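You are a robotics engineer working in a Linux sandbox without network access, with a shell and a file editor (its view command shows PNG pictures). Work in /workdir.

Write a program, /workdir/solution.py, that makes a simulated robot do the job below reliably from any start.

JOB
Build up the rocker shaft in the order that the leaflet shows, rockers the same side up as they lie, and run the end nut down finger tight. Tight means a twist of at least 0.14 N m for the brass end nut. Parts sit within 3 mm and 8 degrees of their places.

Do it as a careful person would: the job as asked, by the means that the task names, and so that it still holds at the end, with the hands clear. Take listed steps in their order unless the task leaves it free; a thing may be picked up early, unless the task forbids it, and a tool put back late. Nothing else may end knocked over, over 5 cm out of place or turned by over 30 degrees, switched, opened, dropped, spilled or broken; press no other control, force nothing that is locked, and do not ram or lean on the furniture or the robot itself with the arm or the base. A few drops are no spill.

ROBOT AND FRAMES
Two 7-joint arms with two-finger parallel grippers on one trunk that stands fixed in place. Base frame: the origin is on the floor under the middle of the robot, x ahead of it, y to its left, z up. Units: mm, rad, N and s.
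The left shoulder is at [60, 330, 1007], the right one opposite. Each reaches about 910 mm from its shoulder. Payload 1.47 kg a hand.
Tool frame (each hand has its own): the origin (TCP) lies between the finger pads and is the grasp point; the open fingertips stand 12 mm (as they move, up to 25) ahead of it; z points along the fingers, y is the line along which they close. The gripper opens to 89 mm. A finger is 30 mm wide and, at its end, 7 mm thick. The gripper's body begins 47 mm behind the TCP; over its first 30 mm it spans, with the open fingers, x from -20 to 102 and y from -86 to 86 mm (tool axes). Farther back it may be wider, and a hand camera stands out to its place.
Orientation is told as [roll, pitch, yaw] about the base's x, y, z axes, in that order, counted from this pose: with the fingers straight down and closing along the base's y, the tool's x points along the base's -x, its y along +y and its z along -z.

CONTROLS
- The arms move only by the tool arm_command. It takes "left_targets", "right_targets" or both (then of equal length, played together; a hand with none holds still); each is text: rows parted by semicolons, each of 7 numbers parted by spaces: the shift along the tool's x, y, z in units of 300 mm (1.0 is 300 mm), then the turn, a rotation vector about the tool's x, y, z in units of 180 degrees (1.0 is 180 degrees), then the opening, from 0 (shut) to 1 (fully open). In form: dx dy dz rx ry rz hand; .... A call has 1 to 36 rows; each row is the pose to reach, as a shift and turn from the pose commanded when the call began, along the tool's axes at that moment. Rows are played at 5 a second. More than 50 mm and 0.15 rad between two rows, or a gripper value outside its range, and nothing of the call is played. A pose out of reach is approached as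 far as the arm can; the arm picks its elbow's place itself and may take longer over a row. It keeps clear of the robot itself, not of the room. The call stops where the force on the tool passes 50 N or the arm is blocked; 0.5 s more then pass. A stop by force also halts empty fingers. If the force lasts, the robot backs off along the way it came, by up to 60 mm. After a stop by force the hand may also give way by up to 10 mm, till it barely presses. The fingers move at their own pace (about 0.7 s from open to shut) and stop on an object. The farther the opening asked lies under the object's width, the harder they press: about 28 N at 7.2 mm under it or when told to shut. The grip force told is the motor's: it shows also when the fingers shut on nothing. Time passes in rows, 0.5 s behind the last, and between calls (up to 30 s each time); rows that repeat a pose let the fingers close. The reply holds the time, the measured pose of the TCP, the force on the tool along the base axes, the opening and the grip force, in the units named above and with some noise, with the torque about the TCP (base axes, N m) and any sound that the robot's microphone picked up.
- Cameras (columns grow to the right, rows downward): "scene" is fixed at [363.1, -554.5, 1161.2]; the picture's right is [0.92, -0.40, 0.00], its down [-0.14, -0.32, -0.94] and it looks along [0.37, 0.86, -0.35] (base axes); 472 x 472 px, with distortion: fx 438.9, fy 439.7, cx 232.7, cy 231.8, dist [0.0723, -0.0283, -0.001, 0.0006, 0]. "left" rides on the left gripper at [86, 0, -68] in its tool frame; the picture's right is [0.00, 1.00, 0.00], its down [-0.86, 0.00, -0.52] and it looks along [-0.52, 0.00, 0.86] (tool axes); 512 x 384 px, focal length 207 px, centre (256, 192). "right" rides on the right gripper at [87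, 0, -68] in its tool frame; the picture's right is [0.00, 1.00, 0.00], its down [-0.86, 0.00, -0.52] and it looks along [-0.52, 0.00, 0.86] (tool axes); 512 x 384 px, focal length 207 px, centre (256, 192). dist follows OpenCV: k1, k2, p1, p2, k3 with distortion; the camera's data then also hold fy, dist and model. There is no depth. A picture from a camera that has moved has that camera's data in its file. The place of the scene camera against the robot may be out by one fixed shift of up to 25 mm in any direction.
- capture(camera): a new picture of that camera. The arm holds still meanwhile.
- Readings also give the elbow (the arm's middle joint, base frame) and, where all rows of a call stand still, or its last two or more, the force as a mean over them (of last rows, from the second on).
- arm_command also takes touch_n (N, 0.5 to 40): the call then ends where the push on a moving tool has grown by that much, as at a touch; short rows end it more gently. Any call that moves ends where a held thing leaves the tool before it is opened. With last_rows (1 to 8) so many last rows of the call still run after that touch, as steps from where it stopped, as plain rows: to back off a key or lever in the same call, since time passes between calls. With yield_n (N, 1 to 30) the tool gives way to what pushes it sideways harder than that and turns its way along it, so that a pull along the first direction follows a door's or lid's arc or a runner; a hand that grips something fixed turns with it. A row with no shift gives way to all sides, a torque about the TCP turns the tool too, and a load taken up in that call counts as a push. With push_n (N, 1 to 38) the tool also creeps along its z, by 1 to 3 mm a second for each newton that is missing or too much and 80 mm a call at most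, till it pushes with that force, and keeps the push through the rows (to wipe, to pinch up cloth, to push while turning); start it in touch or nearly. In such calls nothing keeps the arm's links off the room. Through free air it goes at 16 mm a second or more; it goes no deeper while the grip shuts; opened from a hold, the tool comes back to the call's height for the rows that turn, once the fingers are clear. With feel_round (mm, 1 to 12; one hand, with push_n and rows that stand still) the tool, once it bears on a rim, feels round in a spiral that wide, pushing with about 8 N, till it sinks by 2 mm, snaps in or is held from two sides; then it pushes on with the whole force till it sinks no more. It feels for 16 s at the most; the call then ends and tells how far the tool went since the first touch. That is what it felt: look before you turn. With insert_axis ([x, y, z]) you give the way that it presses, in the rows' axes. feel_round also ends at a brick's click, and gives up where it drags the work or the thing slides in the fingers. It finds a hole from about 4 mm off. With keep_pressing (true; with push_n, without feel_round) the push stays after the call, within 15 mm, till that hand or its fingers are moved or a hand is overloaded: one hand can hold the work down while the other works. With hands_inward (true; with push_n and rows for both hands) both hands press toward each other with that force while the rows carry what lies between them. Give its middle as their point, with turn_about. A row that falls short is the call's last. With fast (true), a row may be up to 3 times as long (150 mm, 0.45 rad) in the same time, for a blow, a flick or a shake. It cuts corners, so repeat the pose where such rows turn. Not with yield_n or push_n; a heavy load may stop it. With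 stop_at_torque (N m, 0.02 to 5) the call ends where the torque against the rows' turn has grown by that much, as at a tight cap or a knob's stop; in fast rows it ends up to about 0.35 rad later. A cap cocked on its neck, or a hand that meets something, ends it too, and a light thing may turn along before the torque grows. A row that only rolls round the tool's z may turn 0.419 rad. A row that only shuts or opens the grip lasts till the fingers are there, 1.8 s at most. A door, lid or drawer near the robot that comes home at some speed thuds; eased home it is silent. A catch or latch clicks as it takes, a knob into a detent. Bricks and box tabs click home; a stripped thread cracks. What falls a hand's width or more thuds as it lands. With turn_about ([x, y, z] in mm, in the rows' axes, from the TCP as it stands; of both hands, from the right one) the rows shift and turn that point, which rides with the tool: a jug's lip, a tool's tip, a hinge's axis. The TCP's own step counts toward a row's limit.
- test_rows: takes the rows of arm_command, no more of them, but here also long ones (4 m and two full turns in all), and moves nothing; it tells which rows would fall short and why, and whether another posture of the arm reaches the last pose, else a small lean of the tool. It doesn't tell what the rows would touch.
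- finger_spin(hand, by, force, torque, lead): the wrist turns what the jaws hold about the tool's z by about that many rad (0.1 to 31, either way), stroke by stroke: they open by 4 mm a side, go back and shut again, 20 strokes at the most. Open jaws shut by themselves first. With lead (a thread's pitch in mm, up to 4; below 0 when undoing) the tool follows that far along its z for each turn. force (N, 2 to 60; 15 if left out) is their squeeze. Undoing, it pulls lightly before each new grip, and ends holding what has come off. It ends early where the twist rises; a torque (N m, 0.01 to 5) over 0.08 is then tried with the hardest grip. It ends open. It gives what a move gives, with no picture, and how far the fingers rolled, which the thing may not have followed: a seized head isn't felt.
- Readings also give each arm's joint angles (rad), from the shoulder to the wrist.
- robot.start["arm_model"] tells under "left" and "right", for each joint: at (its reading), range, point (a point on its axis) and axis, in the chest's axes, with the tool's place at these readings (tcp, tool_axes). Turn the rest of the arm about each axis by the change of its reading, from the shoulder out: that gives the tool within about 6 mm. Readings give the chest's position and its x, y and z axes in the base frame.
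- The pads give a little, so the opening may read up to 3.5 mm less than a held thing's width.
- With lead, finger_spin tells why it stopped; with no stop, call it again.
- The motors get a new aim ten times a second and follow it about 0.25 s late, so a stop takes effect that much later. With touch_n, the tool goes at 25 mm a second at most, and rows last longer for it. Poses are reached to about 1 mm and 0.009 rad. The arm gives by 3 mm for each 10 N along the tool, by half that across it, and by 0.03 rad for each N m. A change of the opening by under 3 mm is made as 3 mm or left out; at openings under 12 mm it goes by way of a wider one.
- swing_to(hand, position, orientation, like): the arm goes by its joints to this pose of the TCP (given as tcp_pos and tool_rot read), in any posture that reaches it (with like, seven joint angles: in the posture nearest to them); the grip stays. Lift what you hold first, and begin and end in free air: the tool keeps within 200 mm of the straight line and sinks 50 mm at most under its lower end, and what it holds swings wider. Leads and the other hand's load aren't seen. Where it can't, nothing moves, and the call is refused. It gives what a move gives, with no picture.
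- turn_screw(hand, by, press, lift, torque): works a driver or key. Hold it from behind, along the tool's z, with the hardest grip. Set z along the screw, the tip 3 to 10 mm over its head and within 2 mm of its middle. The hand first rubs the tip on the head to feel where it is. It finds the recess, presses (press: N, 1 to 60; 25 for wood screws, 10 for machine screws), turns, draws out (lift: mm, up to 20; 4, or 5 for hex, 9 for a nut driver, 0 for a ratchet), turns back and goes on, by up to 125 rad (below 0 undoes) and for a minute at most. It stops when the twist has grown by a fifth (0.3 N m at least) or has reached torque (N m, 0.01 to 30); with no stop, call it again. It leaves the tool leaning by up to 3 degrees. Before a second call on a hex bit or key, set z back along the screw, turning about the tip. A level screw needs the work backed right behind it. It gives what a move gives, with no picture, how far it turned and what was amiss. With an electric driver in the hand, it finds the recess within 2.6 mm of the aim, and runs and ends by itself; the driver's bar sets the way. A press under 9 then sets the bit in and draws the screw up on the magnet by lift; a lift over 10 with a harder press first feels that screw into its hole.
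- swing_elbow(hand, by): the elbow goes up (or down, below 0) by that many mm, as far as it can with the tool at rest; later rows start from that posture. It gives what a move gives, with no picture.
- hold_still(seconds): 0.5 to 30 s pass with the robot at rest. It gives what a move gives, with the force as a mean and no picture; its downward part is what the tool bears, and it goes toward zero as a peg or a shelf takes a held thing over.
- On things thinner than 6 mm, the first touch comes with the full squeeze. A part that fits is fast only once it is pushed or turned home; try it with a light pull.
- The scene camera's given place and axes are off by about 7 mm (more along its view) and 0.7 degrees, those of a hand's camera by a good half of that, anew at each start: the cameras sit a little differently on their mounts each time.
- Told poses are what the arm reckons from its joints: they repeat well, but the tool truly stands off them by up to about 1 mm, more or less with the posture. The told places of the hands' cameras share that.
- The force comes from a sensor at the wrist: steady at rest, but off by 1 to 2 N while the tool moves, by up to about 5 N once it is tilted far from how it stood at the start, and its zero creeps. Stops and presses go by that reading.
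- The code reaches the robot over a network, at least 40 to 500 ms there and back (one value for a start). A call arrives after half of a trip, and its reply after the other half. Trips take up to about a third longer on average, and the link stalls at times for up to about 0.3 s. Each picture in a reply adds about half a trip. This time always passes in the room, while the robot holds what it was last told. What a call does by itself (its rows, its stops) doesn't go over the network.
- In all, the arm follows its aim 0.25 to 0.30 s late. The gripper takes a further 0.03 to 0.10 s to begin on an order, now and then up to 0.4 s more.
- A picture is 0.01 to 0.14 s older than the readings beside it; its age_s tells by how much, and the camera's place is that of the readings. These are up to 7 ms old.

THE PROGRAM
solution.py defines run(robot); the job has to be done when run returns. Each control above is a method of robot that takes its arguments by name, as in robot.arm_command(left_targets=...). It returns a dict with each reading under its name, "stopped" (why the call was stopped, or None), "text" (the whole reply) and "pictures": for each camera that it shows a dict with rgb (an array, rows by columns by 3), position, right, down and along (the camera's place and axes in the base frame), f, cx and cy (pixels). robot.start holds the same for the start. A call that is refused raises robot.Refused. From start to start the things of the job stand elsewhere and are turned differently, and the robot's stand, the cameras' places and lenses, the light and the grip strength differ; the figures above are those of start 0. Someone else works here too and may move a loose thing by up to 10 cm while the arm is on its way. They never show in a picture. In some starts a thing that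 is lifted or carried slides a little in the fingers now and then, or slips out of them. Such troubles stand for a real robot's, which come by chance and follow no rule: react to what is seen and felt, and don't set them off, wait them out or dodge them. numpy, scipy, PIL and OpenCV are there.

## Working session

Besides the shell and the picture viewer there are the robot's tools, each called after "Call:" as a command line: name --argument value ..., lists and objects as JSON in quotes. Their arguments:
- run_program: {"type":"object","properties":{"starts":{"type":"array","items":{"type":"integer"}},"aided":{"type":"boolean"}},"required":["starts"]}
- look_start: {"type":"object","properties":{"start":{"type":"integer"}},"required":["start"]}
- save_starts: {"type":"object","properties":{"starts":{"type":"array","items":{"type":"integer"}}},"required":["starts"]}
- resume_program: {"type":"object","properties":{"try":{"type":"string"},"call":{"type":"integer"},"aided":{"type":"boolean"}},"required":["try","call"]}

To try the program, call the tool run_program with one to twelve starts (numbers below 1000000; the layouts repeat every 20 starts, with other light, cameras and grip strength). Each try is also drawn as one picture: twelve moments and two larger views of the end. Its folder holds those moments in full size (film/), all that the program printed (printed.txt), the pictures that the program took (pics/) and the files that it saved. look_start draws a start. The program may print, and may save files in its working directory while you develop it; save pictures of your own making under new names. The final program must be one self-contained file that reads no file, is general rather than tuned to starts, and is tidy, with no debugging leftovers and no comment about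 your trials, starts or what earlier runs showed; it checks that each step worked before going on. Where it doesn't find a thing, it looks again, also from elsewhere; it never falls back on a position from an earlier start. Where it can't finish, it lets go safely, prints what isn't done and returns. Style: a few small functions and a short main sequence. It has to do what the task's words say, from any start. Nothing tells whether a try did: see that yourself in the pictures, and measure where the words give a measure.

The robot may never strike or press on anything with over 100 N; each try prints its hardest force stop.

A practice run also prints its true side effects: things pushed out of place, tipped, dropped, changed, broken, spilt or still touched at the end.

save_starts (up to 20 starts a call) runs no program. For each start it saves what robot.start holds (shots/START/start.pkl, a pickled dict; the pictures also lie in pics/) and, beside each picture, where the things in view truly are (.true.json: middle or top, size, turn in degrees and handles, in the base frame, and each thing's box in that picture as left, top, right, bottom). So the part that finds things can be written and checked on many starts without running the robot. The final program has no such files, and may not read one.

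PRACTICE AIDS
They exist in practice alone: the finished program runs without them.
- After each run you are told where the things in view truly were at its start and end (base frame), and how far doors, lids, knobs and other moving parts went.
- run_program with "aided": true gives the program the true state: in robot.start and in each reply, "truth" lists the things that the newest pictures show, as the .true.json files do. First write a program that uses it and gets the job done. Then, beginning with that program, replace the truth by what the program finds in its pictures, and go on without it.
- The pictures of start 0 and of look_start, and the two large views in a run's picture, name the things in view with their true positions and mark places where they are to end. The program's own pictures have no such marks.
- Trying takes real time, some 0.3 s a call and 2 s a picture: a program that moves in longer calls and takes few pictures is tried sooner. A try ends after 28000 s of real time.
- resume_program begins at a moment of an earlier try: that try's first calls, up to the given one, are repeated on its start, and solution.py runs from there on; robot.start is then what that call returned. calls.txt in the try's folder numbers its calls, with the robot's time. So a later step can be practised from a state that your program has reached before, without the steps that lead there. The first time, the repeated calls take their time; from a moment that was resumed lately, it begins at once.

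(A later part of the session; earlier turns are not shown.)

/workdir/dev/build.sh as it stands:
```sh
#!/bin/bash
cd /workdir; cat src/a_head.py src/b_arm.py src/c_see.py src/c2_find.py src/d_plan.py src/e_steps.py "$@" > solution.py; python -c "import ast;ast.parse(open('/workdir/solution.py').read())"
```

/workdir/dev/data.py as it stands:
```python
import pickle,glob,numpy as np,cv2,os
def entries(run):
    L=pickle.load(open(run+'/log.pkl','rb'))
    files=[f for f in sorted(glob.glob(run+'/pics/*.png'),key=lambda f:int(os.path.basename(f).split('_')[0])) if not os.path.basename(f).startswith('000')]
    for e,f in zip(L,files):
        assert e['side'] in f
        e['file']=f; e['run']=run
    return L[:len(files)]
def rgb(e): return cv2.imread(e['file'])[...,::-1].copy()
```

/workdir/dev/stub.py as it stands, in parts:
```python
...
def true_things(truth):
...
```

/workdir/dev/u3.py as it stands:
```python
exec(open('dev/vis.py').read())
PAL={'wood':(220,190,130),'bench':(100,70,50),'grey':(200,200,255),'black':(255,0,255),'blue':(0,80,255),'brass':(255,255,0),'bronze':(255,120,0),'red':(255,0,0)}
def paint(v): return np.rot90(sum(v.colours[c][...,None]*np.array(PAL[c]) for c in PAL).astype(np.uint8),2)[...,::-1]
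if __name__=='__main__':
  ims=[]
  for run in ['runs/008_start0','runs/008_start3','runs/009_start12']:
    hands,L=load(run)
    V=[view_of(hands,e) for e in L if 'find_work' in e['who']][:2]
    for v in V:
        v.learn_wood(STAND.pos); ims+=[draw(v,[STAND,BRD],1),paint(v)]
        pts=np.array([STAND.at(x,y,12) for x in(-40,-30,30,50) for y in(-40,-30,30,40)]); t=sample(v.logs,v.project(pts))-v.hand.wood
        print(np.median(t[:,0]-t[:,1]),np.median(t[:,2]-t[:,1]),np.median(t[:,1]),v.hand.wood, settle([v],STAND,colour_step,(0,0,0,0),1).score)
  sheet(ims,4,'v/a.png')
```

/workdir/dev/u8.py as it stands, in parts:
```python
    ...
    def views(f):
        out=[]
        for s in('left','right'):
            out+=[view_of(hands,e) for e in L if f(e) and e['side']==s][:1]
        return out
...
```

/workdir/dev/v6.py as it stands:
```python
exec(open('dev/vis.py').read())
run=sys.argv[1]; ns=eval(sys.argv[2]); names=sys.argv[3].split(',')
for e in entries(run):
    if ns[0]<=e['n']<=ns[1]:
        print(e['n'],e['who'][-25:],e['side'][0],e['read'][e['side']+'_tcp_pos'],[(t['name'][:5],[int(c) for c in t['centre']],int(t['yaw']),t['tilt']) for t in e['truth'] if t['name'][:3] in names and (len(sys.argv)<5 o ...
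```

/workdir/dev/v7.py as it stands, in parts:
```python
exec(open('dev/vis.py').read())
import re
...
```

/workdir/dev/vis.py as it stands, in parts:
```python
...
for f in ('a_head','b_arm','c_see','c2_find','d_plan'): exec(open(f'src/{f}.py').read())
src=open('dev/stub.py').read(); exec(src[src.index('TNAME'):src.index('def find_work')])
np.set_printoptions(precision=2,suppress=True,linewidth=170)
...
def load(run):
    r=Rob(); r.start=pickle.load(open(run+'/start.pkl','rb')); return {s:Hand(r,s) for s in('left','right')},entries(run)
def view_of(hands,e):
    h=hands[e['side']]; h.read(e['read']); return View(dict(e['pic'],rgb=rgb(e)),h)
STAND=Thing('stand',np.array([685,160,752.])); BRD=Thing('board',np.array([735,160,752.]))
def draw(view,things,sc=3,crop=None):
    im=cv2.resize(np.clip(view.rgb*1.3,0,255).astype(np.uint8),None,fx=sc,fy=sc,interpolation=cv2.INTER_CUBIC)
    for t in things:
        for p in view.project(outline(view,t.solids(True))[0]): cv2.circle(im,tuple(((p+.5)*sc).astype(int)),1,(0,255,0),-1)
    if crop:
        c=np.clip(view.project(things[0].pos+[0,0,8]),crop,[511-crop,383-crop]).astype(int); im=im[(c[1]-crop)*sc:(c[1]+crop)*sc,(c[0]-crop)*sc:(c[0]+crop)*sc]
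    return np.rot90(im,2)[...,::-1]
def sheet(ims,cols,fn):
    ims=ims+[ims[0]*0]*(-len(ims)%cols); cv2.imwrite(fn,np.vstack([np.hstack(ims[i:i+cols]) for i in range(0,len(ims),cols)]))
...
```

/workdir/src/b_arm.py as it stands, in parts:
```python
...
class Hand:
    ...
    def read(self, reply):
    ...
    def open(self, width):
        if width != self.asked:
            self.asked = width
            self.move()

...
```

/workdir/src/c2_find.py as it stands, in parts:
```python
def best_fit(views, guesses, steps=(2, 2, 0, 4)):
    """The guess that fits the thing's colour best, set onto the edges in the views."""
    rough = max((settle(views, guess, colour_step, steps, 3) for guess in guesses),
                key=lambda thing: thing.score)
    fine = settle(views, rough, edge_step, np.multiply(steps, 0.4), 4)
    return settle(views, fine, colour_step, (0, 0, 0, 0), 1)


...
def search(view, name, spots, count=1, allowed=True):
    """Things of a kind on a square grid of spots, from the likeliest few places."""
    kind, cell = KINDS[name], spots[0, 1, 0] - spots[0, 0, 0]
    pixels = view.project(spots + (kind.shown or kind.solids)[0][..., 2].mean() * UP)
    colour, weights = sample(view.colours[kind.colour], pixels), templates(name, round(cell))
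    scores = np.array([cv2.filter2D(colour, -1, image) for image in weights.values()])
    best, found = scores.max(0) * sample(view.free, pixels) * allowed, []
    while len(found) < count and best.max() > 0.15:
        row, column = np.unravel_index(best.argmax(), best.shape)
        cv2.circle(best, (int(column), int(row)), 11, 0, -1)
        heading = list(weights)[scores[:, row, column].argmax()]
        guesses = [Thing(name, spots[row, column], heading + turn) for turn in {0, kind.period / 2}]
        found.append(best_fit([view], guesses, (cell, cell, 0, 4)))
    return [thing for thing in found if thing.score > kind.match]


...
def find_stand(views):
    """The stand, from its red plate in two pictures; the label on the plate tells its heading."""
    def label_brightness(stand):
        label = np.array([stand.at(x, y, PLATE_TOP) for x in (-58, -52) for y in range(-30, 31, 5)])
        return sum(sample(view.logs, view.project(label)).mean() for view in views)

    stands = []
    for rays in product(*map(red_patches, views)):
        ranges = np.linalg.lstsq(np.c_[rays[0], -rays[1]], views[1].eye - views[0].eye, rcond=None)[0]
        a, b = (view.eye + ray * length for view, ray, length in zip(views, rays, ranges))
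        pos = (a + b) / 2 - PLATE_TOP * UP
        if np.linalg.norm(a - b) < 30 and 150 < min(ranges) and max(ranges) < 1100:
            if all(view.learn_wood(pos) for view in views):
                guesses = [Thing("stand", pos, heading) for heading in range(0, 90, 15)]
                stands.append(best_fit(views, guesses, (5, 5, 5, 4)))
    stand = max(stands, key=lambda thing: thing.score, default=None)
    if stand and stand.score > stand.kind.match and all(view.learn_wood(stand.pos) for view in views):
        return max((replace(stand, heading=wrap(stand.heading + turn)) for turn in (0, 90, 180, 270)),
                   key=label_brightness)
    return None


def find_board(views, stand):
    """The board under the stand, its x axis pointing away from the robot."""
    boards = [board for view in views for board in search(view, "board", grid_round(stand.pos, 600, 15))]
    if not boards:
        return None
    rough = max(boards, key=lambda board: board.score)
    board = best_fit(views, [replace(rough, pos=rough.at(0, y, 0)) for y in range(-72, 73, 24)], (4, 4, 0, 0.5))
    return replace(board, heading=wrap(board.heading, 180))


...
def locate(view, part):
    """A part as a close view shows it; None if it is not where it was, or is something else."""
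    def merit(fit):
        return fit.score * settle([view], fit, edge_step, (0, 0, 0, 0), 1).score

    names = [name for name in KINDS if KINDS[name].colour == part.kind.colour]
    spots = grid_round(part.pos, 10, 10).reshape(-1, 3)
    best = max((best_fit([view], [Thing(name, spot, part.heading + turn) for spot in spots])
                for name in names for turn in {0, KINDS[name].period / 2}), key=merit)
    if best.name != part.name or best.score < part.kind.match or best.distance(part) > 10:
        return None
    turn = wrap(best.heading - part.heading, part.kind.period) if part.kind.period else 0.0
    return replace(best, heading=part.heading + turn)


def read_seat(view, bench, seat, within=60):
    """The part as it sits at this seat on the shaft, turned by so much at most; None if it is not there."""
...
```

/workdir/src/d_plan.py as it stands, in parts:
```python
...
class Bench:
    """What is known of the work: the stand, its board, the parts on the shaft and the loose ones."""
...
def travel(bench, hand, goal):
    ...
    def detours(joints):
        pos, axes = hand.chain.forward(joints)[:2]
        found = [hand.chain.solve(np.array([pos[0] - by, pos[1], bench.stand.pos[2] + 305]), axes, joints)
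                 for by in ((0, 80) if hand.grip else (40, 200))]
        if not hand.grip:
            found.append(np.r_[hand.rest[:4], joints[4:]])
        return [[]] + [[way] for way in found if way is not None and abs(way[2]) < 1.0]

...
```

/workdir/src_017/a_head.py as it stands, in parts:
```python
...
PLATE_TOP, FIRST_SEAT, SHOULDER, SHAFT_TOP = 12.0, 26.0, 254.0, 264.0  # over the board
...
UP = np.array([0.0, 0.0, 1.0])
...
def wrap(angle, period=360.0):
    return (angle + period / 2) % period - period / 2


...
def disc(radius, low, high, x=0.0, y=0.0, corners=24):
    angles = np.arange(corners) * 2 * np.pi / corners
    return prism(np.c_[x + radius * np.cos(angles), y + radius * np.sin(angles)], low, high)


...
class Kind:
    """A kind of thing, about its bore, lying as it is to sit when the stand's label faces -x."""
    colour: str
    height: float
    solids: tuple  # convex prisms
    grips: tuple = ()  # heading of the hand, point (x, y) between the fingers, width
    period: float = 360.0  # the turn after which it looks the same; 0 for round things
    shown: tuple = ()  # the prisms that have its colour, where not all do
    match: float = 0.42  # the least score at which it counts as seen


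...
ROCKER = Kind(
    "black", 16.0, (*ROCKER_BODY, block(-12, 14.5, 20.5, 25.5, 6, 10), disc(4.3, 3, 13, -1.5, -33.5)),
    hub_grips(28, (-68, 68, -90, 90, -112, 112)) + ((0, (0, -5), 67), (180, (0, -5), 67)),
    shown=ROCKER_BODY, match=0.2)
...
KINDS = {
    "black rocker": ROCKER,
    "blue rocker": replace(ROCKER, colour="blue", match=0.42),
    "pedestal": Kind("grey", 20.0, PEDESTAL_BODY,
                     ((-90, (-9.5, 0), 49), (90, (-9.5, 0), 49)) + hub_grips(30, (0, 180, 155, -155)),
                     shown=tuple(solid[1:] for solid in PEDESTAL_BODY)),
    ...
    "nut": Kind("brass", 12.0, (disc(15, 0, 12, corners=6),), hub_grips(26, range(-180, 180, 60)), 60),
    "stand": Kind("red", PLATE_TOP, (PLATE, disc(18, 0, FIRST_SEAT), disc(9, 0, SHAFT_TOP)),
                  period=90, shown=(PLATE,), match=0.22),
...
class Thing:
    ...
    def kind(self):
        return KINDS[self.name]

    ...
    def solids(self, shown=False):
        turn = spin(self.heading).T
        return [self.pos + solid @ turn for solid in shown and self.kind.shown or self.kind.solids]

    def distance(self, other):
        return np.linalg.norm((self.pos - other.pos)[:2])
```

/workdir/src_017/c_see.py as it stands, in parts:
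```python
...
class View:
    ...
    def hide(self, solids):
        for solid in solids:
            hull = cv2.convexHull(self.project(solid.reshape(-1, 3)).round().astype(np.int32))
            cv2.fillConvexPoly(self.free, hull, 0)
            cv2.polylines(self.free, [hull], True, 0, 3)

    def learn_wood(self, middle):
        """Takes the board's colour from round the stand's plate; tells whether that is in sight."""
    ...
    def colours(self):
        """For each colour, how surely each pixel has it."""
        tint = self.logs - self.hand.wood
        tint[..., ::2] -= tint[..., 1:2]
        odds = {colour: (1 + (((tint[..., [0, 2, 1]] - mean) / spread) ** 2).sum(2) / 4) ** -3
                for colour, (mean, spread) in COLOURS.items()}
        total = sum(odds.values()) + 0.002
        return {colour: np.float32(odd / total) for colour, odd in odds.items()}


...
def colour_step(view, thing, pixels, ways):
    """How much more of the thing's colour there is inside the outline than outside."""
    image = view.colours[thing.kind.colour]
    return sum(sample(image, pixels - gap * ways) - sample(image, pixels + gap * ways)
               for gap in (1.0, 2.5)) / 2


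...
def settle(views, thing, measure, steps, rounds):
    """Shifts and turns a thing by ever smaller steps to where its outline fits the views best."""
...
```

```bash
cd /workdir; sed -n '/#3[3-9] \|#4[0-9] \|#5[0-9] \|#6[0-9] \|#7[0-2] \|FOUND bl\|trying/p' runs/019_start24/printed.txt | cut -c1-170 | head -48;  sed -n '/#23[5-9] \|#24[0-7] /p' runs/019_start24/printed.txt | cut -c1-200; grep "FOUND black" runs/019_start24/printed.txt | cut -c1-150; python dev/v6.py runs/019_start24 30,75 bla
```

```text
FOUND black rocker [620.78311303 415.51595747 751.44915771] 354.40000000000003 0.36308053135871887 -68 40.0 14 (0.0, 0.0)
   #33 add_part>bring_over_shaft picture
   #34 t67 add_part>bring_over_shaft l arm_c p[679.6, 181.3, 1055.9] w0.0 F[-2.3, 2.3, -0.1] q[-0.0, 0.3, 0.1, 1.6, 0.7, 1.0, 1.7] stopped in row 4 (left hand): the held 
   #35 t69 add_part>inspect>open l arm_c p[679.3, 180.3, 1056.9] w42.0 F[-2.2, 2.3, -0.4] q[-0.0, 0.3, 0.1, 1.6, 0.7, 1.0, 1.7]  
   #36 t76 add_part>inspect l arm_c p[683.6, 166.1, 898.1] w42.0 F[-1.8, 1.9, -0.3] q[-0.0, 0.5, 0.2, 1.8, 0.8, 0.7, 1.5]  
   #37 add_part>inspect picture
   #38 t78 add_part>inspect>back_off l arm_c p[645.4, 257.8, 898.5] w42.0 F[-1.7, 2.7, -0.1] q[-0.2, 0.4, 0.1, 1.9, 0.9, 0.8, 1.3]  
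   #39 t80 add_part>straighten>look_down_on>go>park>travel>swing l swing p[419.8, 299.5, 1037.0] w42.0 F[-1.2, 1.9, 0.1] q[-0.1, -0.7, 0.0, 2.6, 0.5, 0.9, 2.1]  
   #40 t84 add_part>straighten>look_down_on>go>travel>swing r swing p[646.2, 44.9, 1056.5] w88.8 F[-0.1, 0.1, 0.4] q[0.4, 0.4, 0.1, 1.5, 0.6, 0.8, 2.0]  
   #41 t86 add_part>straighten>look_down_on>open r arm_c p[646.8, 45.4, 1055.2] w48.0 F[-0.1, 0.1, 0.4] q[0.4, 0.4, 0.1, 1.5, 0.6, 0.8, 2.0]  
   #42 t88 add_part>straighten>look_down_on r arm_c p[680.1, 150.2, 897.7] w48.0 F[0.0, 0.0, 0.2] q[0.5, 0.9, 0.1, 1.2, 0.6, 0.6, 2.0]  
   #43 add_part>straighten>look_down_on picture
   #44 t89 add_part>straighten>close_on>open r arm_c p[680.0, 150.0, 897.9] w42.0 F[0.0, 0.1, 0.4] q[0.5, 0.9, 0.1, 1.2, 0.6, 0.6, 2.0]  
   #45 t90 add_part>straighten>close_on r arm_c p[680.2, 149.4, 843.7] w42.0 F[-0.2, -0.1, 0.5] q[0.5, 0.9, 0.2, 1.2, 0.6, 0.5, 2.0]  
   #46 t93 add_part>straighten>close_on r arm_c p[679.9, 150.5, 808.5] w42.0 F[0.2, -0.1, 0.6] q[0.5, 1.0, 0.2, 1.2, 0.6, 0.5, 1.9]  
   #47 t94 add_part>straighten>close_on>open r arm_c p[680.9, 149.7, 808.5] w19.2 F[1.6, -0.7, 1.0] q[0.5, 1.0, 0.2, 1.2, 0.6, 0.5, 1.9]  
   #48 t95 add_part>straighten>inspect>open r arm_c p[679.7, 150.5, 807.4] w42.5 F[-0.1, 0.1, 0.5] q[0.5, 1.0, 0.2, 1.2, 0.7, 0.5, 1.9]  
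   #49 t97 add_part>straighten>inspect r arm_c p[679.5, 149.8, 897.8] w42.5 F[0.2, 0.1, 0.6] q[0.5, 0.9, 0.1, 1.2, 0.6, 0.6, 2.0]  
   #50 add_part>straighten>inspect picture
   #51 t99 add_part>straighten>inspect>back_off r arm_c p[648.7, 55.3, 897.6] w42.5 F[0.0, -0.1, 0.2] q[0.3, 0.6, 0.2, 1.6, 0.8, 0.5, 1.8]  
the black rocker fell beside the shaft; trying again
   #52 t102 add_part>fetch>survey>go>park>travel>swing r swing p[419.6, -299.5, 1037.4] w42.5 F[0.1, 0.2, 0.3] q[-0.1, -0.7, 0.0, 2.6, 0.5, 0.9, 2.1]  
   #53 t104 add_part>fetch>survey>go>travel>swing l swing p[599.1, 356.1, 990.9] w42.0 F[-0.5, 0.5, -0.2] q[-0.1, 0.2, -0.0, 1.7, 0.1, 1.2, 1.5]  
   #54 t105 add_part>fetch>survey>open l arm_c p[599.0, 356.2, 991.3] w88.3 F[-0.2, 0.4, -0.2] q[-0.1, 0.2, -0.0, 1.7, 0.1, 1.2, 1.5]  
   #55 add_part>fetch>survey picture
   #56 t108 add_part>fetch>look_closely>go>travel>swing l swing p[686.8, 417.5, 871.6] w88.3 F[-1.5, 2.6, -0.5] q[-0.5, 0.6, 0.2, 1.6, 0.8, 0.9, 1.3]  
   #57 t110 add_part>fetch>look_closely>open l arm_c p[687.6, 418.6, 872.3] w42.0 F[-1.8, 2.5, -0.3] q[-0.5, 0.6, 0.2, 1.6, 0.8, 0.9, 1.3]  
   #58 add_part>fetch>look_closely picture
FOUND black rocker [691.08311303 410.61595747 751.44915771] 8.4 0.35679367184638977 -68 40.0 14 (0.0, 0.0)
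   #59 t111 add_part>fetch>pick_up>close_on l arm_c p[686.9, 416.4, 816.9] w42.0 F[-1.9, 2.0, -0.4] q[-0.5, 0.7, 0.2, 1.7, 0.8, 0.8, 1.2]  
   #60 t114 add_part>fetch>pick_up>close_on l arm_c p[687.8, 416.7, 782.4] w42.0 F[-2.1, 2.2, -0.2] q[-0.5, 0.7, 0.2, 1.6, 0.8, 0.8, 1.2]  
   #61 t115 add_part>fetch>pick_up>close_on>open l arm_c p[687.7, 416.8, 782.5] w0.0 F[-2.0, 2.4, -0.1] q[-0.5, 0.7, 0.2, 1.6, 0.8, 0.8, 1.2]  
   #62 t116 add_part>fetch>pick_up>let_go>open l arm_c p[687.7, 416.8, 782.5] w42.0 F[-2.1, 2.2, -0.1] q[-0.5, 0.7, 0.2, 1.6, 0.8, 0.8, 1.2]  
   #63 t118 add_part>fetch>pick_up>let_go l arm_c p[687.3, 417.0, 872.7] w42.0 F[-2.1, 2.5, -0.4] q[-0.4, 0.6, 0.1, 1.7, 0.8, 0.9, 1.3]  
the black rocker did not come between the fingers; trying again
   #64 t120 add_part>fetch>survey>go>travel>swing l swing p[638.8, 475.8, 951.2] w42.0 F[-0.3, 0.5, -0.1] q[-0.3, 0.5, -0.0, 1.5, 0.1, 1.2, 1.3]  
   #65 t121 add_part>fetch>survey>open l arm_c p[639.0, 476.1, 951.4] w88.3 F[-0.2, 0.5, 0.2] q[-0.3, 0.5, -0.0, 1.5, 0.1, 1.2, 1.3]  
   #66 add_part>fetch>survey picture
   #67 t125 add_part>fetch>survey>go>park>travel>swing l swing p[419.7, 299.8, 1036.8] w88.3 F[-1.1, 1.9, -0.1] q[-0.1, -0.7, 0.0, 2.6, 0.5, 0.9, 2.1]  
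   #68 t128 add_part>fetch>survey>go>travel>swing r swing p[639.1, -164.0, 951.6] w42.5 F[-0.3, 0.3, 0.0] q[0.3, 0.4, -0.0, 1.5, 0.1, 1.2, 1.8]  
   #69 t130 add_part>fetch>survey>open r arm_c p[639.1, -164.0, 951.6] w88.8 F[-0.3, 0.4, 0.0] q[0.3, 0.4, -0.0, 1.5, 0.1, 1.2, 1.8]  
   #70 add_part>fetch>survey picture
   #71 t134 add_part>fetch>look_closely>go>park>travel>swing r swing p[420.4, -299.8, 1037.3] w88.8 F[-0.1, 0.2, 0.4] q[-0.1, -0.7, 0.0, 2.6, 0.5, 0.9, 2.1]  
   #72 t136 add_part>fetch>look_closely>go>travel>swing l swing p[616.2, 435.7, 871.5] w88.3 F[-2.5, 1.9, -0.5] q[-0.5, 0.5, 0.1, 1.8, 0.8, 1.1, 1.1]  
FOUND black rocker [618.18311303 428.21595747 751.44915771] -0.4000000000000057 0.35990357398986816 -68 40.0 14 (0.0, 0.0)
FOUND blue rocker [ 620.28311303 -105.98404253  751.44915771] 5.2000000000000055 0.5708323121070862 68 40.0 14 (0.0, 0.0)
FOUND black rocker [765.78311303 415.61595747 751.44915771] -3.8000000000000003 0.32174980640411377 -68 40.0 14 (0.0, 0.0)
FOUND blue rocker [ 690.38311303 -100.38404253  751.44915771] 353.6 0.5513286590576172 68 40.0 14 (0.0, 0.0)
   #235 t455 add_part>fetch>survey>go>park>travel>swing l swing p[419.7, 300.2, 1037.0] w88.8 F[-1.1, 2.0, 0.1] q[-0.1, -0.7, 0.0, 2.6, 0.5, 0.9, 2.1]  
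   #236 t458 add_part>fetch>survey>go>travel>swing r swing p[639.4, -164.0, 952.2] w38.9 F[0.3, -0.1, -0.1] q[0.3, 0.4, -0.1, 1.5, 0.1, 1.2, 1.8]  
   #237 t460 add_part>fetch>survey>open r arm_c p[639.3, -164.1, 952.0] w88.8 F[0.3, -0.1, -0.2] q[0.3, 0.4, -0.1, 1.5, 0.1, 1.2, 1.8]  
   #238 add_part>fetch>survey picture
   #239 t465 add_part>fetch>look_closely>go>park>travel>swing r swing p[420.1, -299.5, 1037.6] w88.8 F[0.5, -0.1, 0.3] q[-0.1, -0.7, -0.0, 2.6, 0.5, 0.9, 2.1]  
   #240 t468 add_part>fetch>look_closely>go>travel>swing l swing p[675.1, 222.7, 882.5] w88.8 F[-0.9, 0.7, 0.0] q[0.0, 0.6, 0.1, 1.4, 0.3, 1.2, 1.3]  
   #241 t469 add_part>fetch>look_closely>open l arm_c p[674.9, 222.8, 882.5] w42.0 F[-1.0, 1.0, -0.2] q[0.0, 0.6, 0.0, 1.4, 0.3, 1.2, 1.3]  
   #242 add_part>fetch>look_closely picture
   #243 t470 add_part>fetch>pick_up>close_on l arm_c p[671.3, 220.0, 828.4] w42.0 F[-1.0, 0.8, 0.1] q[0.0, 0.7, 0.0, 1.6, 0.4, 1.0, 1.4]  
   #244 t473 add_part>fetch>pick_up>close_on l arm_c p[671.9, 220.8, 796.8] w42.5 F[-0.4, 1.4, 0.9] q[0.0, 0.7, 0.0, 1.6, 0.4, 0.9, 1.4] stopped in row 9 (left hand): the force on the tool changed by 
   #245 t474 add_part>fetch>pick_up>close_on>open l arm_c p[671.2, 220.9, 803.1] w24.7 F[-6.1, 3.6, 11.1] q[0.0, 0.7, 0.0, 1.6, 0.4, 0.9, 1.3]  
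   #246 t476 add_part>fetch>pick_up>let_go>open l arm_c p[671.0, 220.6, 803.0] w42.0 F[-0.8, 0.9, -0.1] q[0.0, 0.7, 0.0, 1.6, 0.4, 0.9, 1.3]  
   #247 t477 add_part>fetch>pick_up>let_go l arm_c p[671.8, 219.6, 886.8] w42.0 F[-1.0, 0.3, 0.3] q[0.1, 0.6, 0.0, 1.5, 0.4, 1.1, 1.4]  
FOUND black rocker [620.78311303 415.51595747 751.44915771] 354.40000000000003 0.36308053135871887 -68 40.0 14 (0.0, 0.0)
FOUND black rocker [691.08311303 410.61595747 751.44915771] 8.4 0.35679367184638977 -68 40.0 14 (0.0, 0.0)
FOUND black rocker [618.18311303 428.21595747 751.44915771] -0.4000000000000057 0.35990357398986816 -68 40.0 14 (0.0, 0.0)
FOUND black rocker [765.78311303 415.61595747 751.44915771] -3.8000000000000003 0.32174980640411377 -68 40.0 14 (0.0, 0.0)
FOUND black rocker [670.88311303 208.51595747 762.44915771] 337.0 0.2998374104499817 -68 20 14 (-8, 0)
33 add_part>bring_over_shaft l [642.1, 269.2, 1055.3] [('black', [692, 405, 760], -82, 0), ('black', [645, 258, 1033], -90, 1), ('black', [766, 410, 760], -94, 0)]
37 add_part>inspect l [683.6, 166.1, 898.1] [('black', [692, 405, 760], -82, 0), ('black', [669, 204, 772], -112, 0), ('black', [766, 410, 760], -94, 0)]
43 t>straighten>look_down_on r [680.1, 150.2, 897.7] [('black', [692, 405, 760], -82, 0), ('black', [669, 204, 772], -112, 0), ('black', [766, 410, 760], -94, 0)]
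50 d_part>straighten>inspect r [679.5, 149.8, 897.8] [('black', [692, 405, 760], -82, 0), ('black', [669, 204, 772], -112, 0), ('black', [766, 410, 760], -94, 0)]
55 add_part>fetch>survey l [599.0, 356.2, 991.3] [('black', [692, 405, 760], -82, 0), ('black', [669, 204, 772], -112, 0), ('black', [766, 410, 760], -94, 0)]
58 d_part>fetch>look_closely l [687.6, 418.6, 872.3] [('black', [692, 405, 760], -82, 0), ('black', [669, 204, 772], -112, 0), ('black', [766, 410, 760], -94, 0)]
66 add_part>fetch>survey l [639.0, 476.1, 951.4] [('black', [619, 423, 760], -91, 0), ('black', [669, 204, 772], -112, 0), ('black', [766, 410, 760], -94, 0)]
70 add_part>fetch>survey r [639.1, -164.0, 951.6] [('black', [619, 423, 760], -91, 0), ('black', [669, 204, 772], -112, 0), ('black', [766, 410, 760], -94, 0)]
74 d_part>fetch>look_closely l [615.9, 435.9, 871.9] [('black', [619, 423, 760], -91, 0), ('black', [669, 204, 772], -112, 0), ('black', [766, 410, 760], -94, 0)]
```

```bash
cd /workdir; python - <<'E'
exec(open('/dev/stdin').read()) if 0 else None
open('dev/ed.py','w').write('''def sub(f,a,b):
    f='/workdir/src/'+f; s=open(f).read(); assert s.count(a)==1,(f,a,s.count(a)); open(f,'w').write(s.replace(a,b))
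def between(f,a,b,new):
    f='/workdir/src/'+f; s=open(f).read(); i=s.index(a); j=s.index(b,i+1) if b else len(s); open(f,'w').write(s[:i]+new+s[j:])
''')
exec(open('dev/ed.py').read())
between('c2_find.py','    stands = []\n','def find_board','''    stands = []
    for rays in product(*map(red_patches, views)):
        ranges = np.linalg.lstsq(np.c_[rays[0], -rays[1]], views[1].eye - views[0].eye, rcond=None)[0]
        a, b = (view.eye + ray * length for view, ray, length in zip(views, rays, ranges))
        if np.linalg.norm(a - b) < 30 and 150 < min(ranges) and max(ranges) < 1100:
            if all(view.learn_wood(a) for view in views):
                guesses = [Thing("stand", (a + b) / 2 + rise * UP, heading)
                           for rise in (-8, 0, 8) for heading in range(0, 90, 15)]
                stands.append(best_fit(views, guesses, (4, 4, 4, 4)))
    stand = max(stands, key=lambda thing: thing.score, default=None)
    if stand and stand.score > stand.kind.match and all(view.learn_wood(stand.pos) for view in views):
        return max((replace(stand, heading=wrap(stand.heading + turn)) for turn in (0, 90, 180, 270)),
                   key=label_brightness)
    return None


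''')
sub('d_plan.py','((0, 80) if hand.grip else (40, 200))','((0, 80, 170) if hand.grip else (40, 200))')
E
cat > dev/v2.py <<'E'
exec(open('dev/vis.py').read())
rng=np.random.default_rng(0)
for run in sorted(sum((glob.glob(a) for a in sys.argv[1:]),[])):
    hands,L=load(run)
    E=[e for e in L if 'find_work' in e['who']]
    V=[view_of(hands,e) for e in E]; t0=time.time()
    st=find_stand(V[:2]); t1=time.time()-t0
    out=[]
    for v in V[-2:]:
        for k in range(2):
            s=replace(STAND,pos=STAND.pos+(st.pos-STAND.pos if k==0 else rng.normal(size=3)*8))
            v=view_of(hands,E[len(E)-2+V[-2:].index(v)]) if 0 else v
            free=v.free.copy(); v.hide(s.solids()[1:])
            way=(s.pos-v.eye)/np.linalg.norm(s.pos-v.eye)
            f=best_fit([v],[replace(s,pos=s.pos+way*d) for d in(-16,0,16)],(3,3,3,1)); v.free=free
            out.append('%s %.2f'%(np.round(f.pos-STAND.pos).astype(int),f.score))
    print(run[-11:],np.round(st.pos-STAND.pos),"%.1f %.2f %.1fs"%(st.heading,st.score,t1),*out)
E
python dev/v2.py 'runs/019*' 'runs/017*' 'runs/013_start1[457]'
```

```text
013_start14 [-1.  2.  3.] -0.4 0.38 1.2s [ 16 -14 -15] 0.63 [ 15 -14 -14] 0.62 [14 20 -7] 0.50 [10 14 -3] 0.47
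013_start15 [-2. -2.  0.] -0.4 0.33 1.7s [ 15  -9 -14] 0.57 [10 -7 -9] 0.48 [ 10  17 -11] 0.48 [ 8 13 -9] 0.46
013_start17 [ 2. -1. -4.] 0.6 0.38 1.1s [ 17 -15 -17] 0.62 [ 7 -4 -8] 0.53 [  8  17 -14] 0.51 [  7  14 -12] 0.49
/017_start0 [-0.  1.  0.] 0.4 0.37 1.2s [ 0 -1 -1] 0.54 [ 0 -1 -1] 0.55 [2 1 0] 0.55 [2 1 0] 0.52
/017_start1 [ 1. -4. -5.] -0.2 0.35 1.1s [-1 -1 -1] 0.43 [-1 -1 -1] 0.43 [ 1  0 -1] 0.56 [ 1  0 -1] 0.54
/017_start2 [-1. -0.  2.] 0.0 0.42 0.6s [ 0 -1 -1] 0.47 [ 0 -1 -1] 0.46 [-1  3  0] 0.70 [-1  3  0] 0.69
/017_start4 [-2.  3.  1.] -0.4 0.41 2.1s [1 0 0] 0.51 [1 0 0] 0.49 [1 2 0] 0.61 [22  2  0] 0.34
/017_start5 [-0. -2. -2.] -0.2 0.35 0.7s [ 0 -1 -1] 0.48 [ 11  -3 -12] 0.24 [ 0  1 -1] 0.53 [ 0 17 -1] 0.32
/017_start6 [ 1. -1.  0.] 0.6 0.44 1.1s [-1 -2  0] 0.52 [19 -4 -1] 0.34 [1 2 1] 0.62 [1 2 1] 0.60
019_start12 [ 4. -1. -2.] -0.2 0.34 1.7s [ 1 -1 -1] 0.52 [ 1 -1 -1] 0.50 [ 0  1 -1] 0.54 [ 0  1 -1] 0.54
019_start16 [ 0. -7. -3.] -0.4 0.39 1.1s [ 0 -4 -1] 0.42 [  0 -21  -1] 0.30 [ 0  0 -1] 0.63 [ 0 -1 -1] 0.60
019_start18 [-2. -0.  1.] 0.2 0.36 0.6s [ 0 -1 -1] 0.52 [ 11  -7 -12] 0.27 [ 0  5 -2] 0.62 [-7  0  5] 0.22
019_start19 [-1. -2.  3.] -0.4 0.39 1.1s [ 1 -2  0] 0.53 [21 -5 -2] 0.34 [-1  2 -1] 0.66 [-1  2 -1] 0.64
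019_start20 [-3.  1.  2.] 0.2 0.41 0.6s [ 0 -1 -1] 0.62 [ 0 -1 -1] 0.61 [1 2 1] 0.61 [1 2 1] 0.62
019_start21 [ 6. -2. -2.] 0.2 0.37 2.1s [ 1 -2 -1] 0.59 [ 1 -2 -1] 0.56 [ 0  1 -1] 0.56 [19  5 -3] 0.45
019_start22 [-1. -0.  1.] 0.0 0.38 1.8s [ 1 -1 -1] 0.53 [ 1 10 -1] 0.50 [ 0  1 -1] 0.64 [ 0  1 -1] 0.62
019_start24 [ 8. -1. -6.] -0.4 0.33 2.1s [ 20  -4 -19] 0.51 [2 1 0] 0.52 [ 0  0 -1] 0.51 [ 0  3 -2] 0.56
019_start25 [1. 1. 0.] 0.4 0.37 0.6s [ 0 -2 -1] 0.44 [ 0 -2 -1] 0.43 [2 1 0] 0.57 [1 1 0] 0.55
019_start26 [-0.  0.  1.] 0.2 0.35 0.6s [ 1 -2  0] 0.42 [-15  22  17] 0.15 [ 0  6 -2] 0.57 [ 0  6 -2] 0.57
019_start27 [ 3. -2. -1.] 0.2 0.35 1.1s [3 0 3] 0.45 [ 3 -1  3] 0.45 [ 0  6 -1] 0.58 [ 4  8 -4] 0.18
/019_start3 [-2. -1. -1.] 0.0 0.38 1.6s [ 0 -3 -1] 0.59 [-1 -1  0] 0.50 [ 0  0 -1] 0.61 [-1 -1  0] 0.53
```

```bash
cd /workdir; cat > dev/v8.py <<'E'
exec(open('dev/vis.py').read())
ims=[]
for run,k,off in (('runs/019_start24',2,(20,-4,-19)),('runs/019_start26',2,(18.2,-5.8,-16.6)),('runs/019_start26',3,(17.5,-8.5,-19.5))):
    hands,L=load(run)
    for e in L[:2]: view_of(hands,e).learn_wood(STAND.pos)
    v=view_of(hands,L[k]); v.hide(STAND.solids()[1:])
    for s in(replace(STAND,pos=STAND.pos+off),STAND):
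        f=best_fit([v],[s],(1,1,1,.5)); print(f.pos-STAND.pos,f.score,settle([v],f,edge_step,(0,0,0,0),1).score); ims.append(draw(v,[f],1))
sheet(ims[::2]+ims[1::2],3,'v/a.png')
E
python dev/v8.py
```

```text
[ 19.9   -5.65 -19.  ] 0.5985334515571594 7.675543308258057
[ 1.65  0.5  -0.  ] 0.5377889275550842 8.04286003112793
[ 18.35  -8.25 -16.8 ] 0.5369327068328857 6.936777114868164
[ 1.05 -1.65  0.45] 0.4319855272769928 7.4855499267578125
[ 17.5  -5.2 -19.5] 0.4062749743461609 6.024131774902344
[ 0.15  1.8  -1.1 ] 0.5304509997367859 6.718184947967529
```

View /workdir/v/a.png

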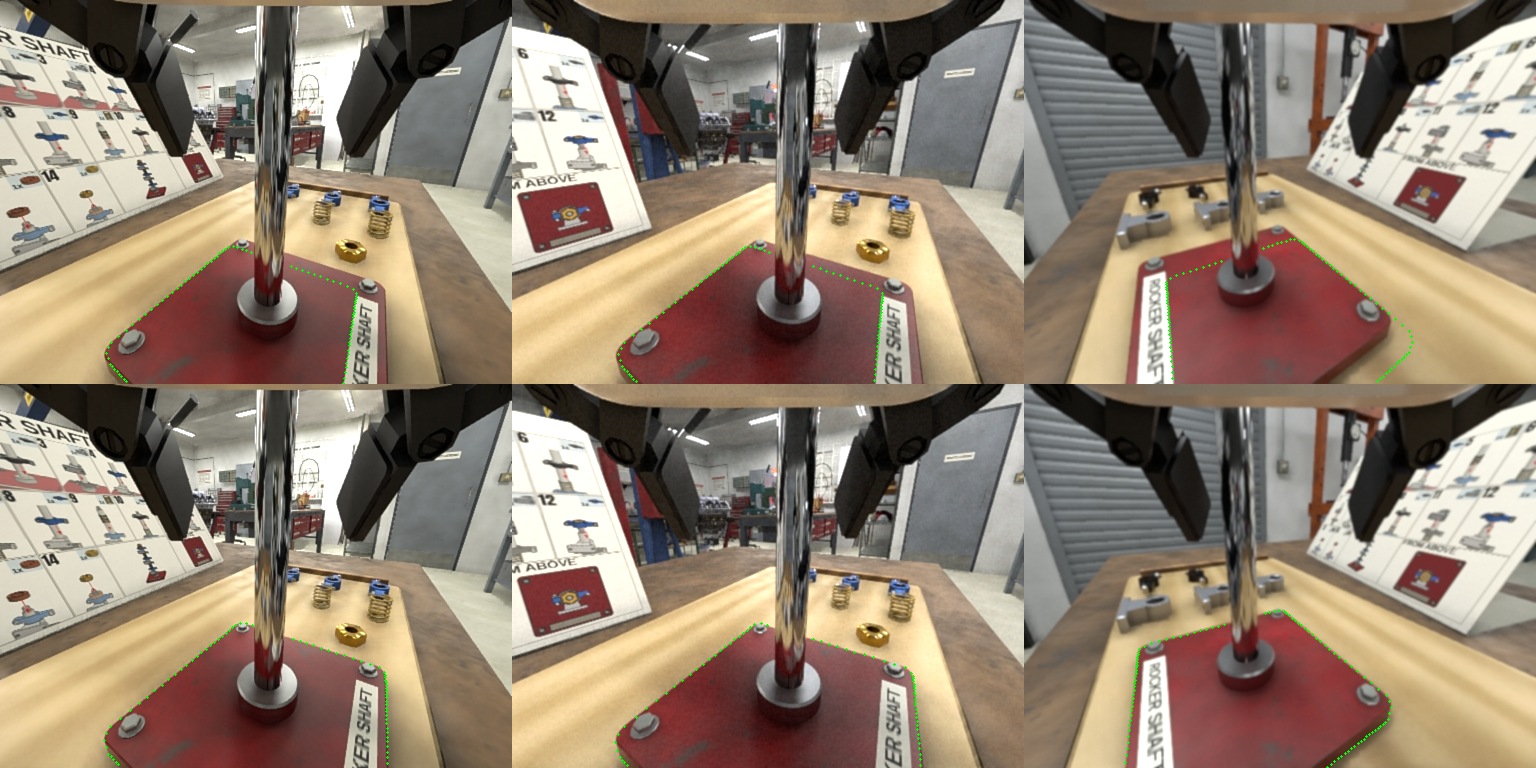

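```bash
cd /workdir; python - <<'E'
exec(open('dev/ed.py').read())
sub('a_head.py','"stand": Kind("red", PLATE_TOP','"stand": Kind("red grey", PLATE_TOP')
sub('a_head.py','''    colour: str
''','''    colours: str
''')
sub('a_head.py','replace(ROCKER, colour="blue"','replace(ROCKER, colours="blue"')
sub('c_see.py','''        return {colour: np.float32(odd / total) for colour, odd in odds.items()}
''','''        return {kind.colours: np.float32(sum(odds[colour] for colour in kind.colours.split()) / total)
                for kind in KINDS.values()}
''')
sub('c_see.py','"""For each colour, how surely each pixel has it."""','"""For the colours of each kind of thing, how surely each pixel has one of them."""')
sub('c_see.py','view.colours[thing.kind.colour]','view.colours[thing.kind.colours]')
sub('c_see.py','view.colours[kind.colour]','view.colours[kind.colours]')
sub('c2_find.py','KINDS[name].colour == part.kind.colour','KINDS[name].colours == part.kind.colours')
E
python dev/v8.py; python dev/v2.py 'runs/019*' 'runs/017*'
```

```text
[ 20.05  -6.85 -19.75] 0.3139568269252777 7.345483303070068
[ 2.2  -0.95 -0.7 ] 0.5870002508163452 7.335237979888916
[ 18.5   -8.1  -17.35] 0.3048536479473114 6.754424095153809
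[ 1.05 -1.65  0.45] 0.4519636332988739 7.4855499267578125
[ 17.55  -4.8  -20.25] 0.193667471408844 5.898327350616455
[ 0.15  1.8  -1.1 ] 0.5469943284988403 6.718184947967529
/017_start0 [-0.  1.  0.] 0.4 0.37 1.1s [ 0 -1 -1] 0.55 [ 0 -1 -1] 0.56 [2 1 0] 0.57 [2 1 0] 0.57
/017_start1 [ 3. -5. -6.] -0.2 0.36 1.1s [-1 -1 -1] 0.44 [-1 10 -1] 0.39 [ 1  0 -1] 0.57 [ 1  0 -1] 0.58
/017_start2 [-1. -0.  2.] 0.0 0.42 0.6s [ 0 -1 -1] 0.50 [-9 -2 -2] 0.04 [-1  3  0] 0.71 [-1  3  0] 0.72
/017_start4 [-2.  3.  1.] -0.4 0.41 2.0s [1 0 0] 0.54 [1 0 0] 0.53 [1 2 0] 0.63 [1 2 0] 0.61
/017_start5 [ 3. -4. -5.] 0.2 0.38 0.6s [ 0 -1 -1] 0.51 [ 0  0 -1] 0.48 [ 0  1 -1] 0.57 [ 0  1 -1] 0.54
/017_start6 [ 2. -1. -0.] 0.4 0.45 1.2s [-1 -2  0] 0.54 [-1 -2  0] 0.53 [1 2 1] 0.62 [1 2 1] 0.62
019_start12 [ 8. -5. -7.] -0.2 0.38 1.8s [ 1 -1 -1] 0.52 [ 1 -1 -1] 0.53 [ 0  1 -1] 0.56 [  3 -26  17] 0.36
019_start16 [ 8. -8. -3.] -0.4 0.39 1.3s [ 0 -3 -1] 0.45 [ 0 -4 -1] 0.43 [ 0  0 -1] 0.64 [ 0 15 -1] 0.37
019_start18 [ 0. -2. -1.] 0.0 0.37 0.7s [ 0 -1  0] 0.53 [ 15  -5 -16] 0.36 [-1  2 -1] 0.59 [-1  5 -2] 0.63
019_start19 [ 7. -6. -4.] -0.2 0.40 1.2s [ 1 -2  0] 0.54 [ 1 -2  0] 0.54 [-1  2 -1] 0.66 [-1  2 -1] 0.67
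019_start20 [-3.  1.  2.] 0.2 0.41 0.7s [ 0 -1 -1] 0.63 [  0 -10  -1] 0.39 [1 1 1] 0.60 [1 1 1] 0.59
019_start21 [ 7. -2. -3.] 0.2 0.41 2.5s [ 1 -2  0] 0.57 [ 2 18 15] 0.36 [ 0  1 -1] 0.59 [-5 -1  4] 0.25
019_start22 [ 6. -5. -6.] -0.2 0.40 2.1s [ 1 -1 -1] 0.54 [ 1 -2  0] 0.46 [ 0  1 -1] 0.67 [ 0  1 -1] 0.65
019_start24 [ 8. -1. -6.] 0.0 0.39 2.4s [2 1 0] 0.54 [ 6  6 -4] 0.38 [ 0  0 -1] 0.54 [ 0  0 -1] 0.52
019_start25 [ 2.  0. -0.] 0.2 0.39 0.7s [ 0 -2 -1] 0.47 [ 0 -2 -1] 0.46 [2 1 0] 0.59 [2 0 1] 0.56
019_start26 [ 4. -2. -2.] 0.2 0.39 0.8s [ 1 -2  0] 0.46 [ 5 11 -3] 0.44 [ 4  7 -5] 0.41 [ 0  6 -2] 0.59
019_start27 [ 5. -3. -3.] 0.0 0.37 1.3s [ 2 -1  3] 0.48 [3 0 3] 0.49 [ 0  6 -1] 0.58 [ 0  6 -1] 0.59
/019_start3 [ 6. -5. -8.] 0.6 0.39 1.8s [-1 -1  0] 0.51 [-1 -1 -1] 0.52 [ 0  0 -1] 0.61 [ 0  0 -1] 0.61Traceback (most recent call last):
  File "<stdin>", line 13, in <module>
  File "<string>", line 2, in sub
AssertionError: ('/workdir/src/c_see.py', 'view.colours[kind.colour]', 0)
```

```bash
cd /workdir; python - <<'E'
exec(open('dev/ed.py').read())
sub('c2_find.py','view.colours[kind.colour]','view.colours[kind.colours]') if 'view.colours[kind.colour]' in open('src/c2_find.py').read() else print('no1')
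sub('c2_find.py','KINDS[name].colour == part.kind.colour','KINDS[name].colours == part.kind.colours')
E
grep -n "\.colour\b" src/*.py dev/vis.py dev/u3.py; sed -i 's/f=best_fit(\[v\],\[replace(s,pos=s.pos+way\*d) for d in(-16,0,16)\],(3,3,3,1))/f=best_fit([v],[replace(s,pos=s.pos+d) for d in product((-9,0,9),repeat=3)],(2.5,2.5,2.5,0.5))/' dev/v2.py; time python dev/v2.py 'runs/019*' 'runs/017*'
```

```text
/017_start0 [-0.  1.  0.] 0.4 0.37 1.3s [ 0 -1 -1] 0.56 [ 0 -1 -1] 0.56 [2 1 0] 0.55 [2 1 0] 0.56
/017_start1 [ 3. -5. -6.] -0.2 0.36 1.2s [-1 -1 -1] 0.44 [-1 -1 -1] 0.41 [ 1  0 -1] 0.58 [ 1  0 -1] 0.56
/017_start2 [-1. -0.  2.] 0.0 0.42 0.7s [ 0 -1 -1] 0.50 [ 0 -2 -1] 0.48 [-1  4  0] 0.72 [-1  3  0] 0.69
/017_start4 [-2.  3.  1.] -0.4 0.41 2.3s [1 0 0] 0.54 [1 0 0] 0.53 [ 1  2 -1] 0.64 [ 1  2 -1] 0.62
/017_start5 [ 3. -4. -5.] 0.2 0.38 0.7s [ 0 -1 -1] 0.51 [ 0 -2 -1] 0.57 [ 0  1 -1] 0.55 [ 0  1 -1] 0.56
/017_start6 [ 2. -1. -0.] 0.4 0.45 1.1s [ 0 -2  0] 0.54 [ 0 -2  0] 0.54 [1 2 1] 0.62 [1 2 1] 0.63
019_start12 [ 8. -5. -7.] -0.2 0.38 1.7s [ 1 -1 -1] 0.52 [ 1 -1 -1] 0.53 [ 0  1 -1] 0.57 [ 0  1 -1] 0.55
019_start16 [ 8. -8. -3.] -0.4 0.39 1.1s [ 0 -3 -1] 0.45 [ 1 -5 -2] 0.51 [ 0 -1 -1] 0.64 [ 0  0 -1] 0.63
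019_start18 [ 0. -2. -1.] 0.0 0.37 0.6s [ 0 -1 -1] 0.53 [ 0 -1 -1] 0.48 [-1  5 -2] 0.66 [ 0  5 -2] 0.64
019_start19 [ 7. -6. -4.] -0.2 0.40 1.1s [ 1 -2  0] 0.54 [ 2 -2  0] 0.54 [-1  2 -1] 0.67 [-1  2 -1] 0.67
019_start20 [-3.  1.  2.] 0.2 0.41 0.7s [ 0 -1 -1] 0.63 [ 0 -1 -1] 0.61 [1 1 1] 0.60 [1 2 1] 0.61
019_start21 [ 7. -2. -3.] 0.2 0.41 2.4s [ 1 -2 -1] 0.59 [ 1 -4 -1] 0.60 [ 0  1 -1] 0.58 [ 0  1 -1] 0.56
019_start22 [ 6. -5. -6.] -0.2 0.40 1.8s [ 1 -1 -1] 0.55 [ 1 -1 -1] 0.56 [ 0  1 -1] 0.65 [ 0  1 -1] 0.67
019_start24 [ 8. -1. -6.] 0.0 0.39 2.0s [2 1 0] 0.53 [2 1 0] 0.53 [ 0  0 -1] 0.53 [ 0  0 -1] 0.53
019_start25 [ 2.  0. -0.] 0.2 0.39 0.6s [ 0 -2 -1] 0.46 [ 0 -2 -1] 0.46 [2 1 0] 0.60 [1 0 0] 0.57
019_start26 [ 4. -2. -2.] 0.2 0.39 0.6s [ 4 -6 -3] 0.46 [ 1 -2  0] 0.46 [ 0  6 -2] 0.59 [ 0  6 -2] 0.58
019_start27 [ 5. -3. -3.] 0.0 0.37 1.1s [3 0 3] 0.47 [3 0 3] 0.48 [ 0  6 -1] 0.58 [ 0  6 -1] 0.57
/019_start3 [ 6. -5. -8.] 0.6 0.39 1.7s [-1 -1 -1] 0.52 [-1 -1 -1] 0.51 [ 0  0 -1] 0.63 [ 0  0 -1] 0.63
real	0m45.796s
user	0m45.411s
sys	0m0.465s
```

```bash
cd /workdir; cat > dev/v9.py <<'E'
exec(open('dev/vis.py').read())
KINDS['foot']=Kind('grey',1.0,(disc(17.5,0,1),),period=0,match=0.3)
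ims=[]
for run in sorted(sum((glob.glob(a) for a in sys.argv[1:]),[])):
    hands,L=load(run)
    E=[e for e in L if 'find_work' in e['who']]
    V=[view_of(hands,e) for e in E]
    st=find_stand(V[:2]); fits=[]
    for v in V[-2:]:
        free=v.free.copy(); v.hide(st.solids()[1:])
        fits.append(best_fit([v],[replace(st,pos=st.pos+d) for d in product((-9,0,9),repeat=3)],(2.5,2.5,2.5,0.5))); v.free=free
    pos=np.mean([f.pos for f in fits],0); b=Bench(None,Thing('stand',pos),None); out=[]
    for v,f in zip(V[-2:],fits):
        foot=Thing('foot',pos+25*UP); g=read_seat(v,b,foot)
        ims.append(draw(v,[g or foot],2,45))
        # error of the same hand on its loose parts
        errs=[]
        for e in L:
            if 'look_closely' in e['who'] and e['side']==v.hand.side and len(errs)<2:
                p=Thing(*e['things']['part']); T=[t for t in true_things(e['truth']) if t.name==p.name and t.distance(p)<10]
                q=locate(view_of(hands,e),replace(p,pos=np.r_[p.pos[:2],pos[2]]))
                if T and q: errs.append((q.pos-T[0].pos)[:2])
        out.append('plate %s foot %s %.2f parts %s |'%(np.round(f.pos-STAND.pos,1),g and np.round((g.pos-STAND.pos)[:2],1),g.score if g else 0,np.round(np.mean(errs,0),1) if errs else ''))
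    print(run[-11:],*out)
sheet(ims[:24],8,'v/a.png')
E
python dev/v9.py 'runs/019*' 'runs/017*'
```

```text
/017_start0 plate [-0.  -0.7 -0.9] foot [0.8 3.1] 0.27 parts [-1.2 -0.4] | plate [ 2.2  1.3 -0.4] foot [ 0.2 -1.9] 0.52 parts [1.6 0.7] |
/017_start1 plate [-0.5 -3.2 -1.5] foot [0.4 1.9] 0.33 parts [ 0.3 -1.1] | plate [ 1.2 -0.2 -1.1] foot [-0.6 -2.8] 0.48 parts [0.8 0.9] |
/017_start2 plate [ 0.5 -1.4 -1. ] foot [0.4 2.4] 0.38 parts [-0.5 -1.4] | plate [-0.9  3.5 -0.4] foot [-1.9  0. ] 0.50 parts  |
/017_start4 plate [ 0.9  0.1 -0. ] foot [1.7 2.9] 0.30 parts [ 1.2 -5.9] | plate [ 1.2  1.8 -0.6] foot [ 0.4 -2.2] 0.55 parts [0.7 0.4] |
/017_start5 plate [-0.1 -0.7 -0.9] foot [-1.2 -1.3] 0.31 parts [ 0.5 -0.6] | plate [-0.1  0.7 -0.9] foot [-1.6 -2.3] 0.47 parts [-0.3  0.3] |
/017_start6 plate [-0.6 -2.  -0. ] foot [-0.1  2.2] 0.34 parts [-0.3 -1.3] | plate [0.9 1.9 0.7] foot [-0.8 -1. ] 0.50 parts [0.8 0.4] |
019_start12 plate [ 1.  -1.2 -0.8] foot [-0.5 -2. ] 0.29 parts [ 1. -2.] | plate [ 0.2  0.7 -1.3] foot [-1.5 -2.4] 0.43 parts [-0.5 -0. ] |
019_start16 plate [ 0.4 -3.5 -1.4] foot [-1.  -2.9] 0.31 parts [ 0.4 -2.8] | plate [-0.4 -1.6 -0.5] foot [-0.6 -3.1] 0.47 parts [-0.  -1.1] |
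019_start18 plate [ 0.4 -1.1 -0.6] foot [1.3 1.8] 0.26 parts [ 0.1 -1.9] | plate [-0.5  5.2 -1.8] foot [-2.  -0.9] 0.55 parts [-0.4  1.7] |
019_start19 plate [ 1.5 -2.   0.3] foot None 0.00 parts [ 0.6 -1. ] | plate [-0.9  2.1 -0.7] foot [-0.6 -2.1] 0.46 parts [-0.8  1.4] |
019_start20 plate [-0.1 -0.7 -0.6] foot [-1.3 -0.5] 0.32 parts [-0.1  0.4] | plate [1.2 1.4 0.9] foot [ 0.2 -1.6] 0.51 parts [0.4 1.8] |
019_start21 plate [ 0.8 -2.3 -0.5] foot None 0.00 parts [ 0.6 -1.4] | plate [-0.2  0.7 -0.6] foot [-1.7 -2. ] 0.45 parts [-0.7  0.2] |
019_start22 plate [ 1.1 -1.3 -1.1] foot [-0.3 -1.7] 0.31 parts [ 1.5 -1.5] | plate [ 0.3  0.8 -0.8] foot [-0.8 -2.3] 0.47 parts [1.  1.9] |
019_start24 plate [1.7 0.8 0. ] foot [2.6 3.3] 0.38 parts [0.5 0.7] | plate [-0.1 -0.5 -1.1] foot [-2.1 -3.4] 0.45 parts [-0.2 -0.4] |
019_start25 plate [-0.2 -2.3 -0.6] foot [0.4 1.8] 0.31 parts [ 0.4 -1.2] | plate [1.6 0.6 0.4] foot [-0.1 -2.4] 0.46 parts [1.1 0.9] |
019_start26 plate [ 4.5 -6.4 -2.9] foot [ 3.9 -2.6] 0.25 parts [ 0.3 -3.3] | plate [ 0.2  5.6 -1.7] foot [ 0.9 -1.3] 0.30 parts  |
019_start27 plate [ 2.6 -0.5  3. ] foot [ 5.2 -0.1] 0.25 parts [ 1.6 -0.3] | plate [-0.3  6.  -1.1] foot [-2.3 -2.3] 0.51 parts  |
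/019_start3 plate [-0.6 -1.3 -0.6] foot [0.4 2.1] 0.29 parts [ 0.4 -0.9] | plate [-0.1  0.2 -1. ] foot [-1.6 -2.7] 0.46 parts [-0.4  0.5] |
```

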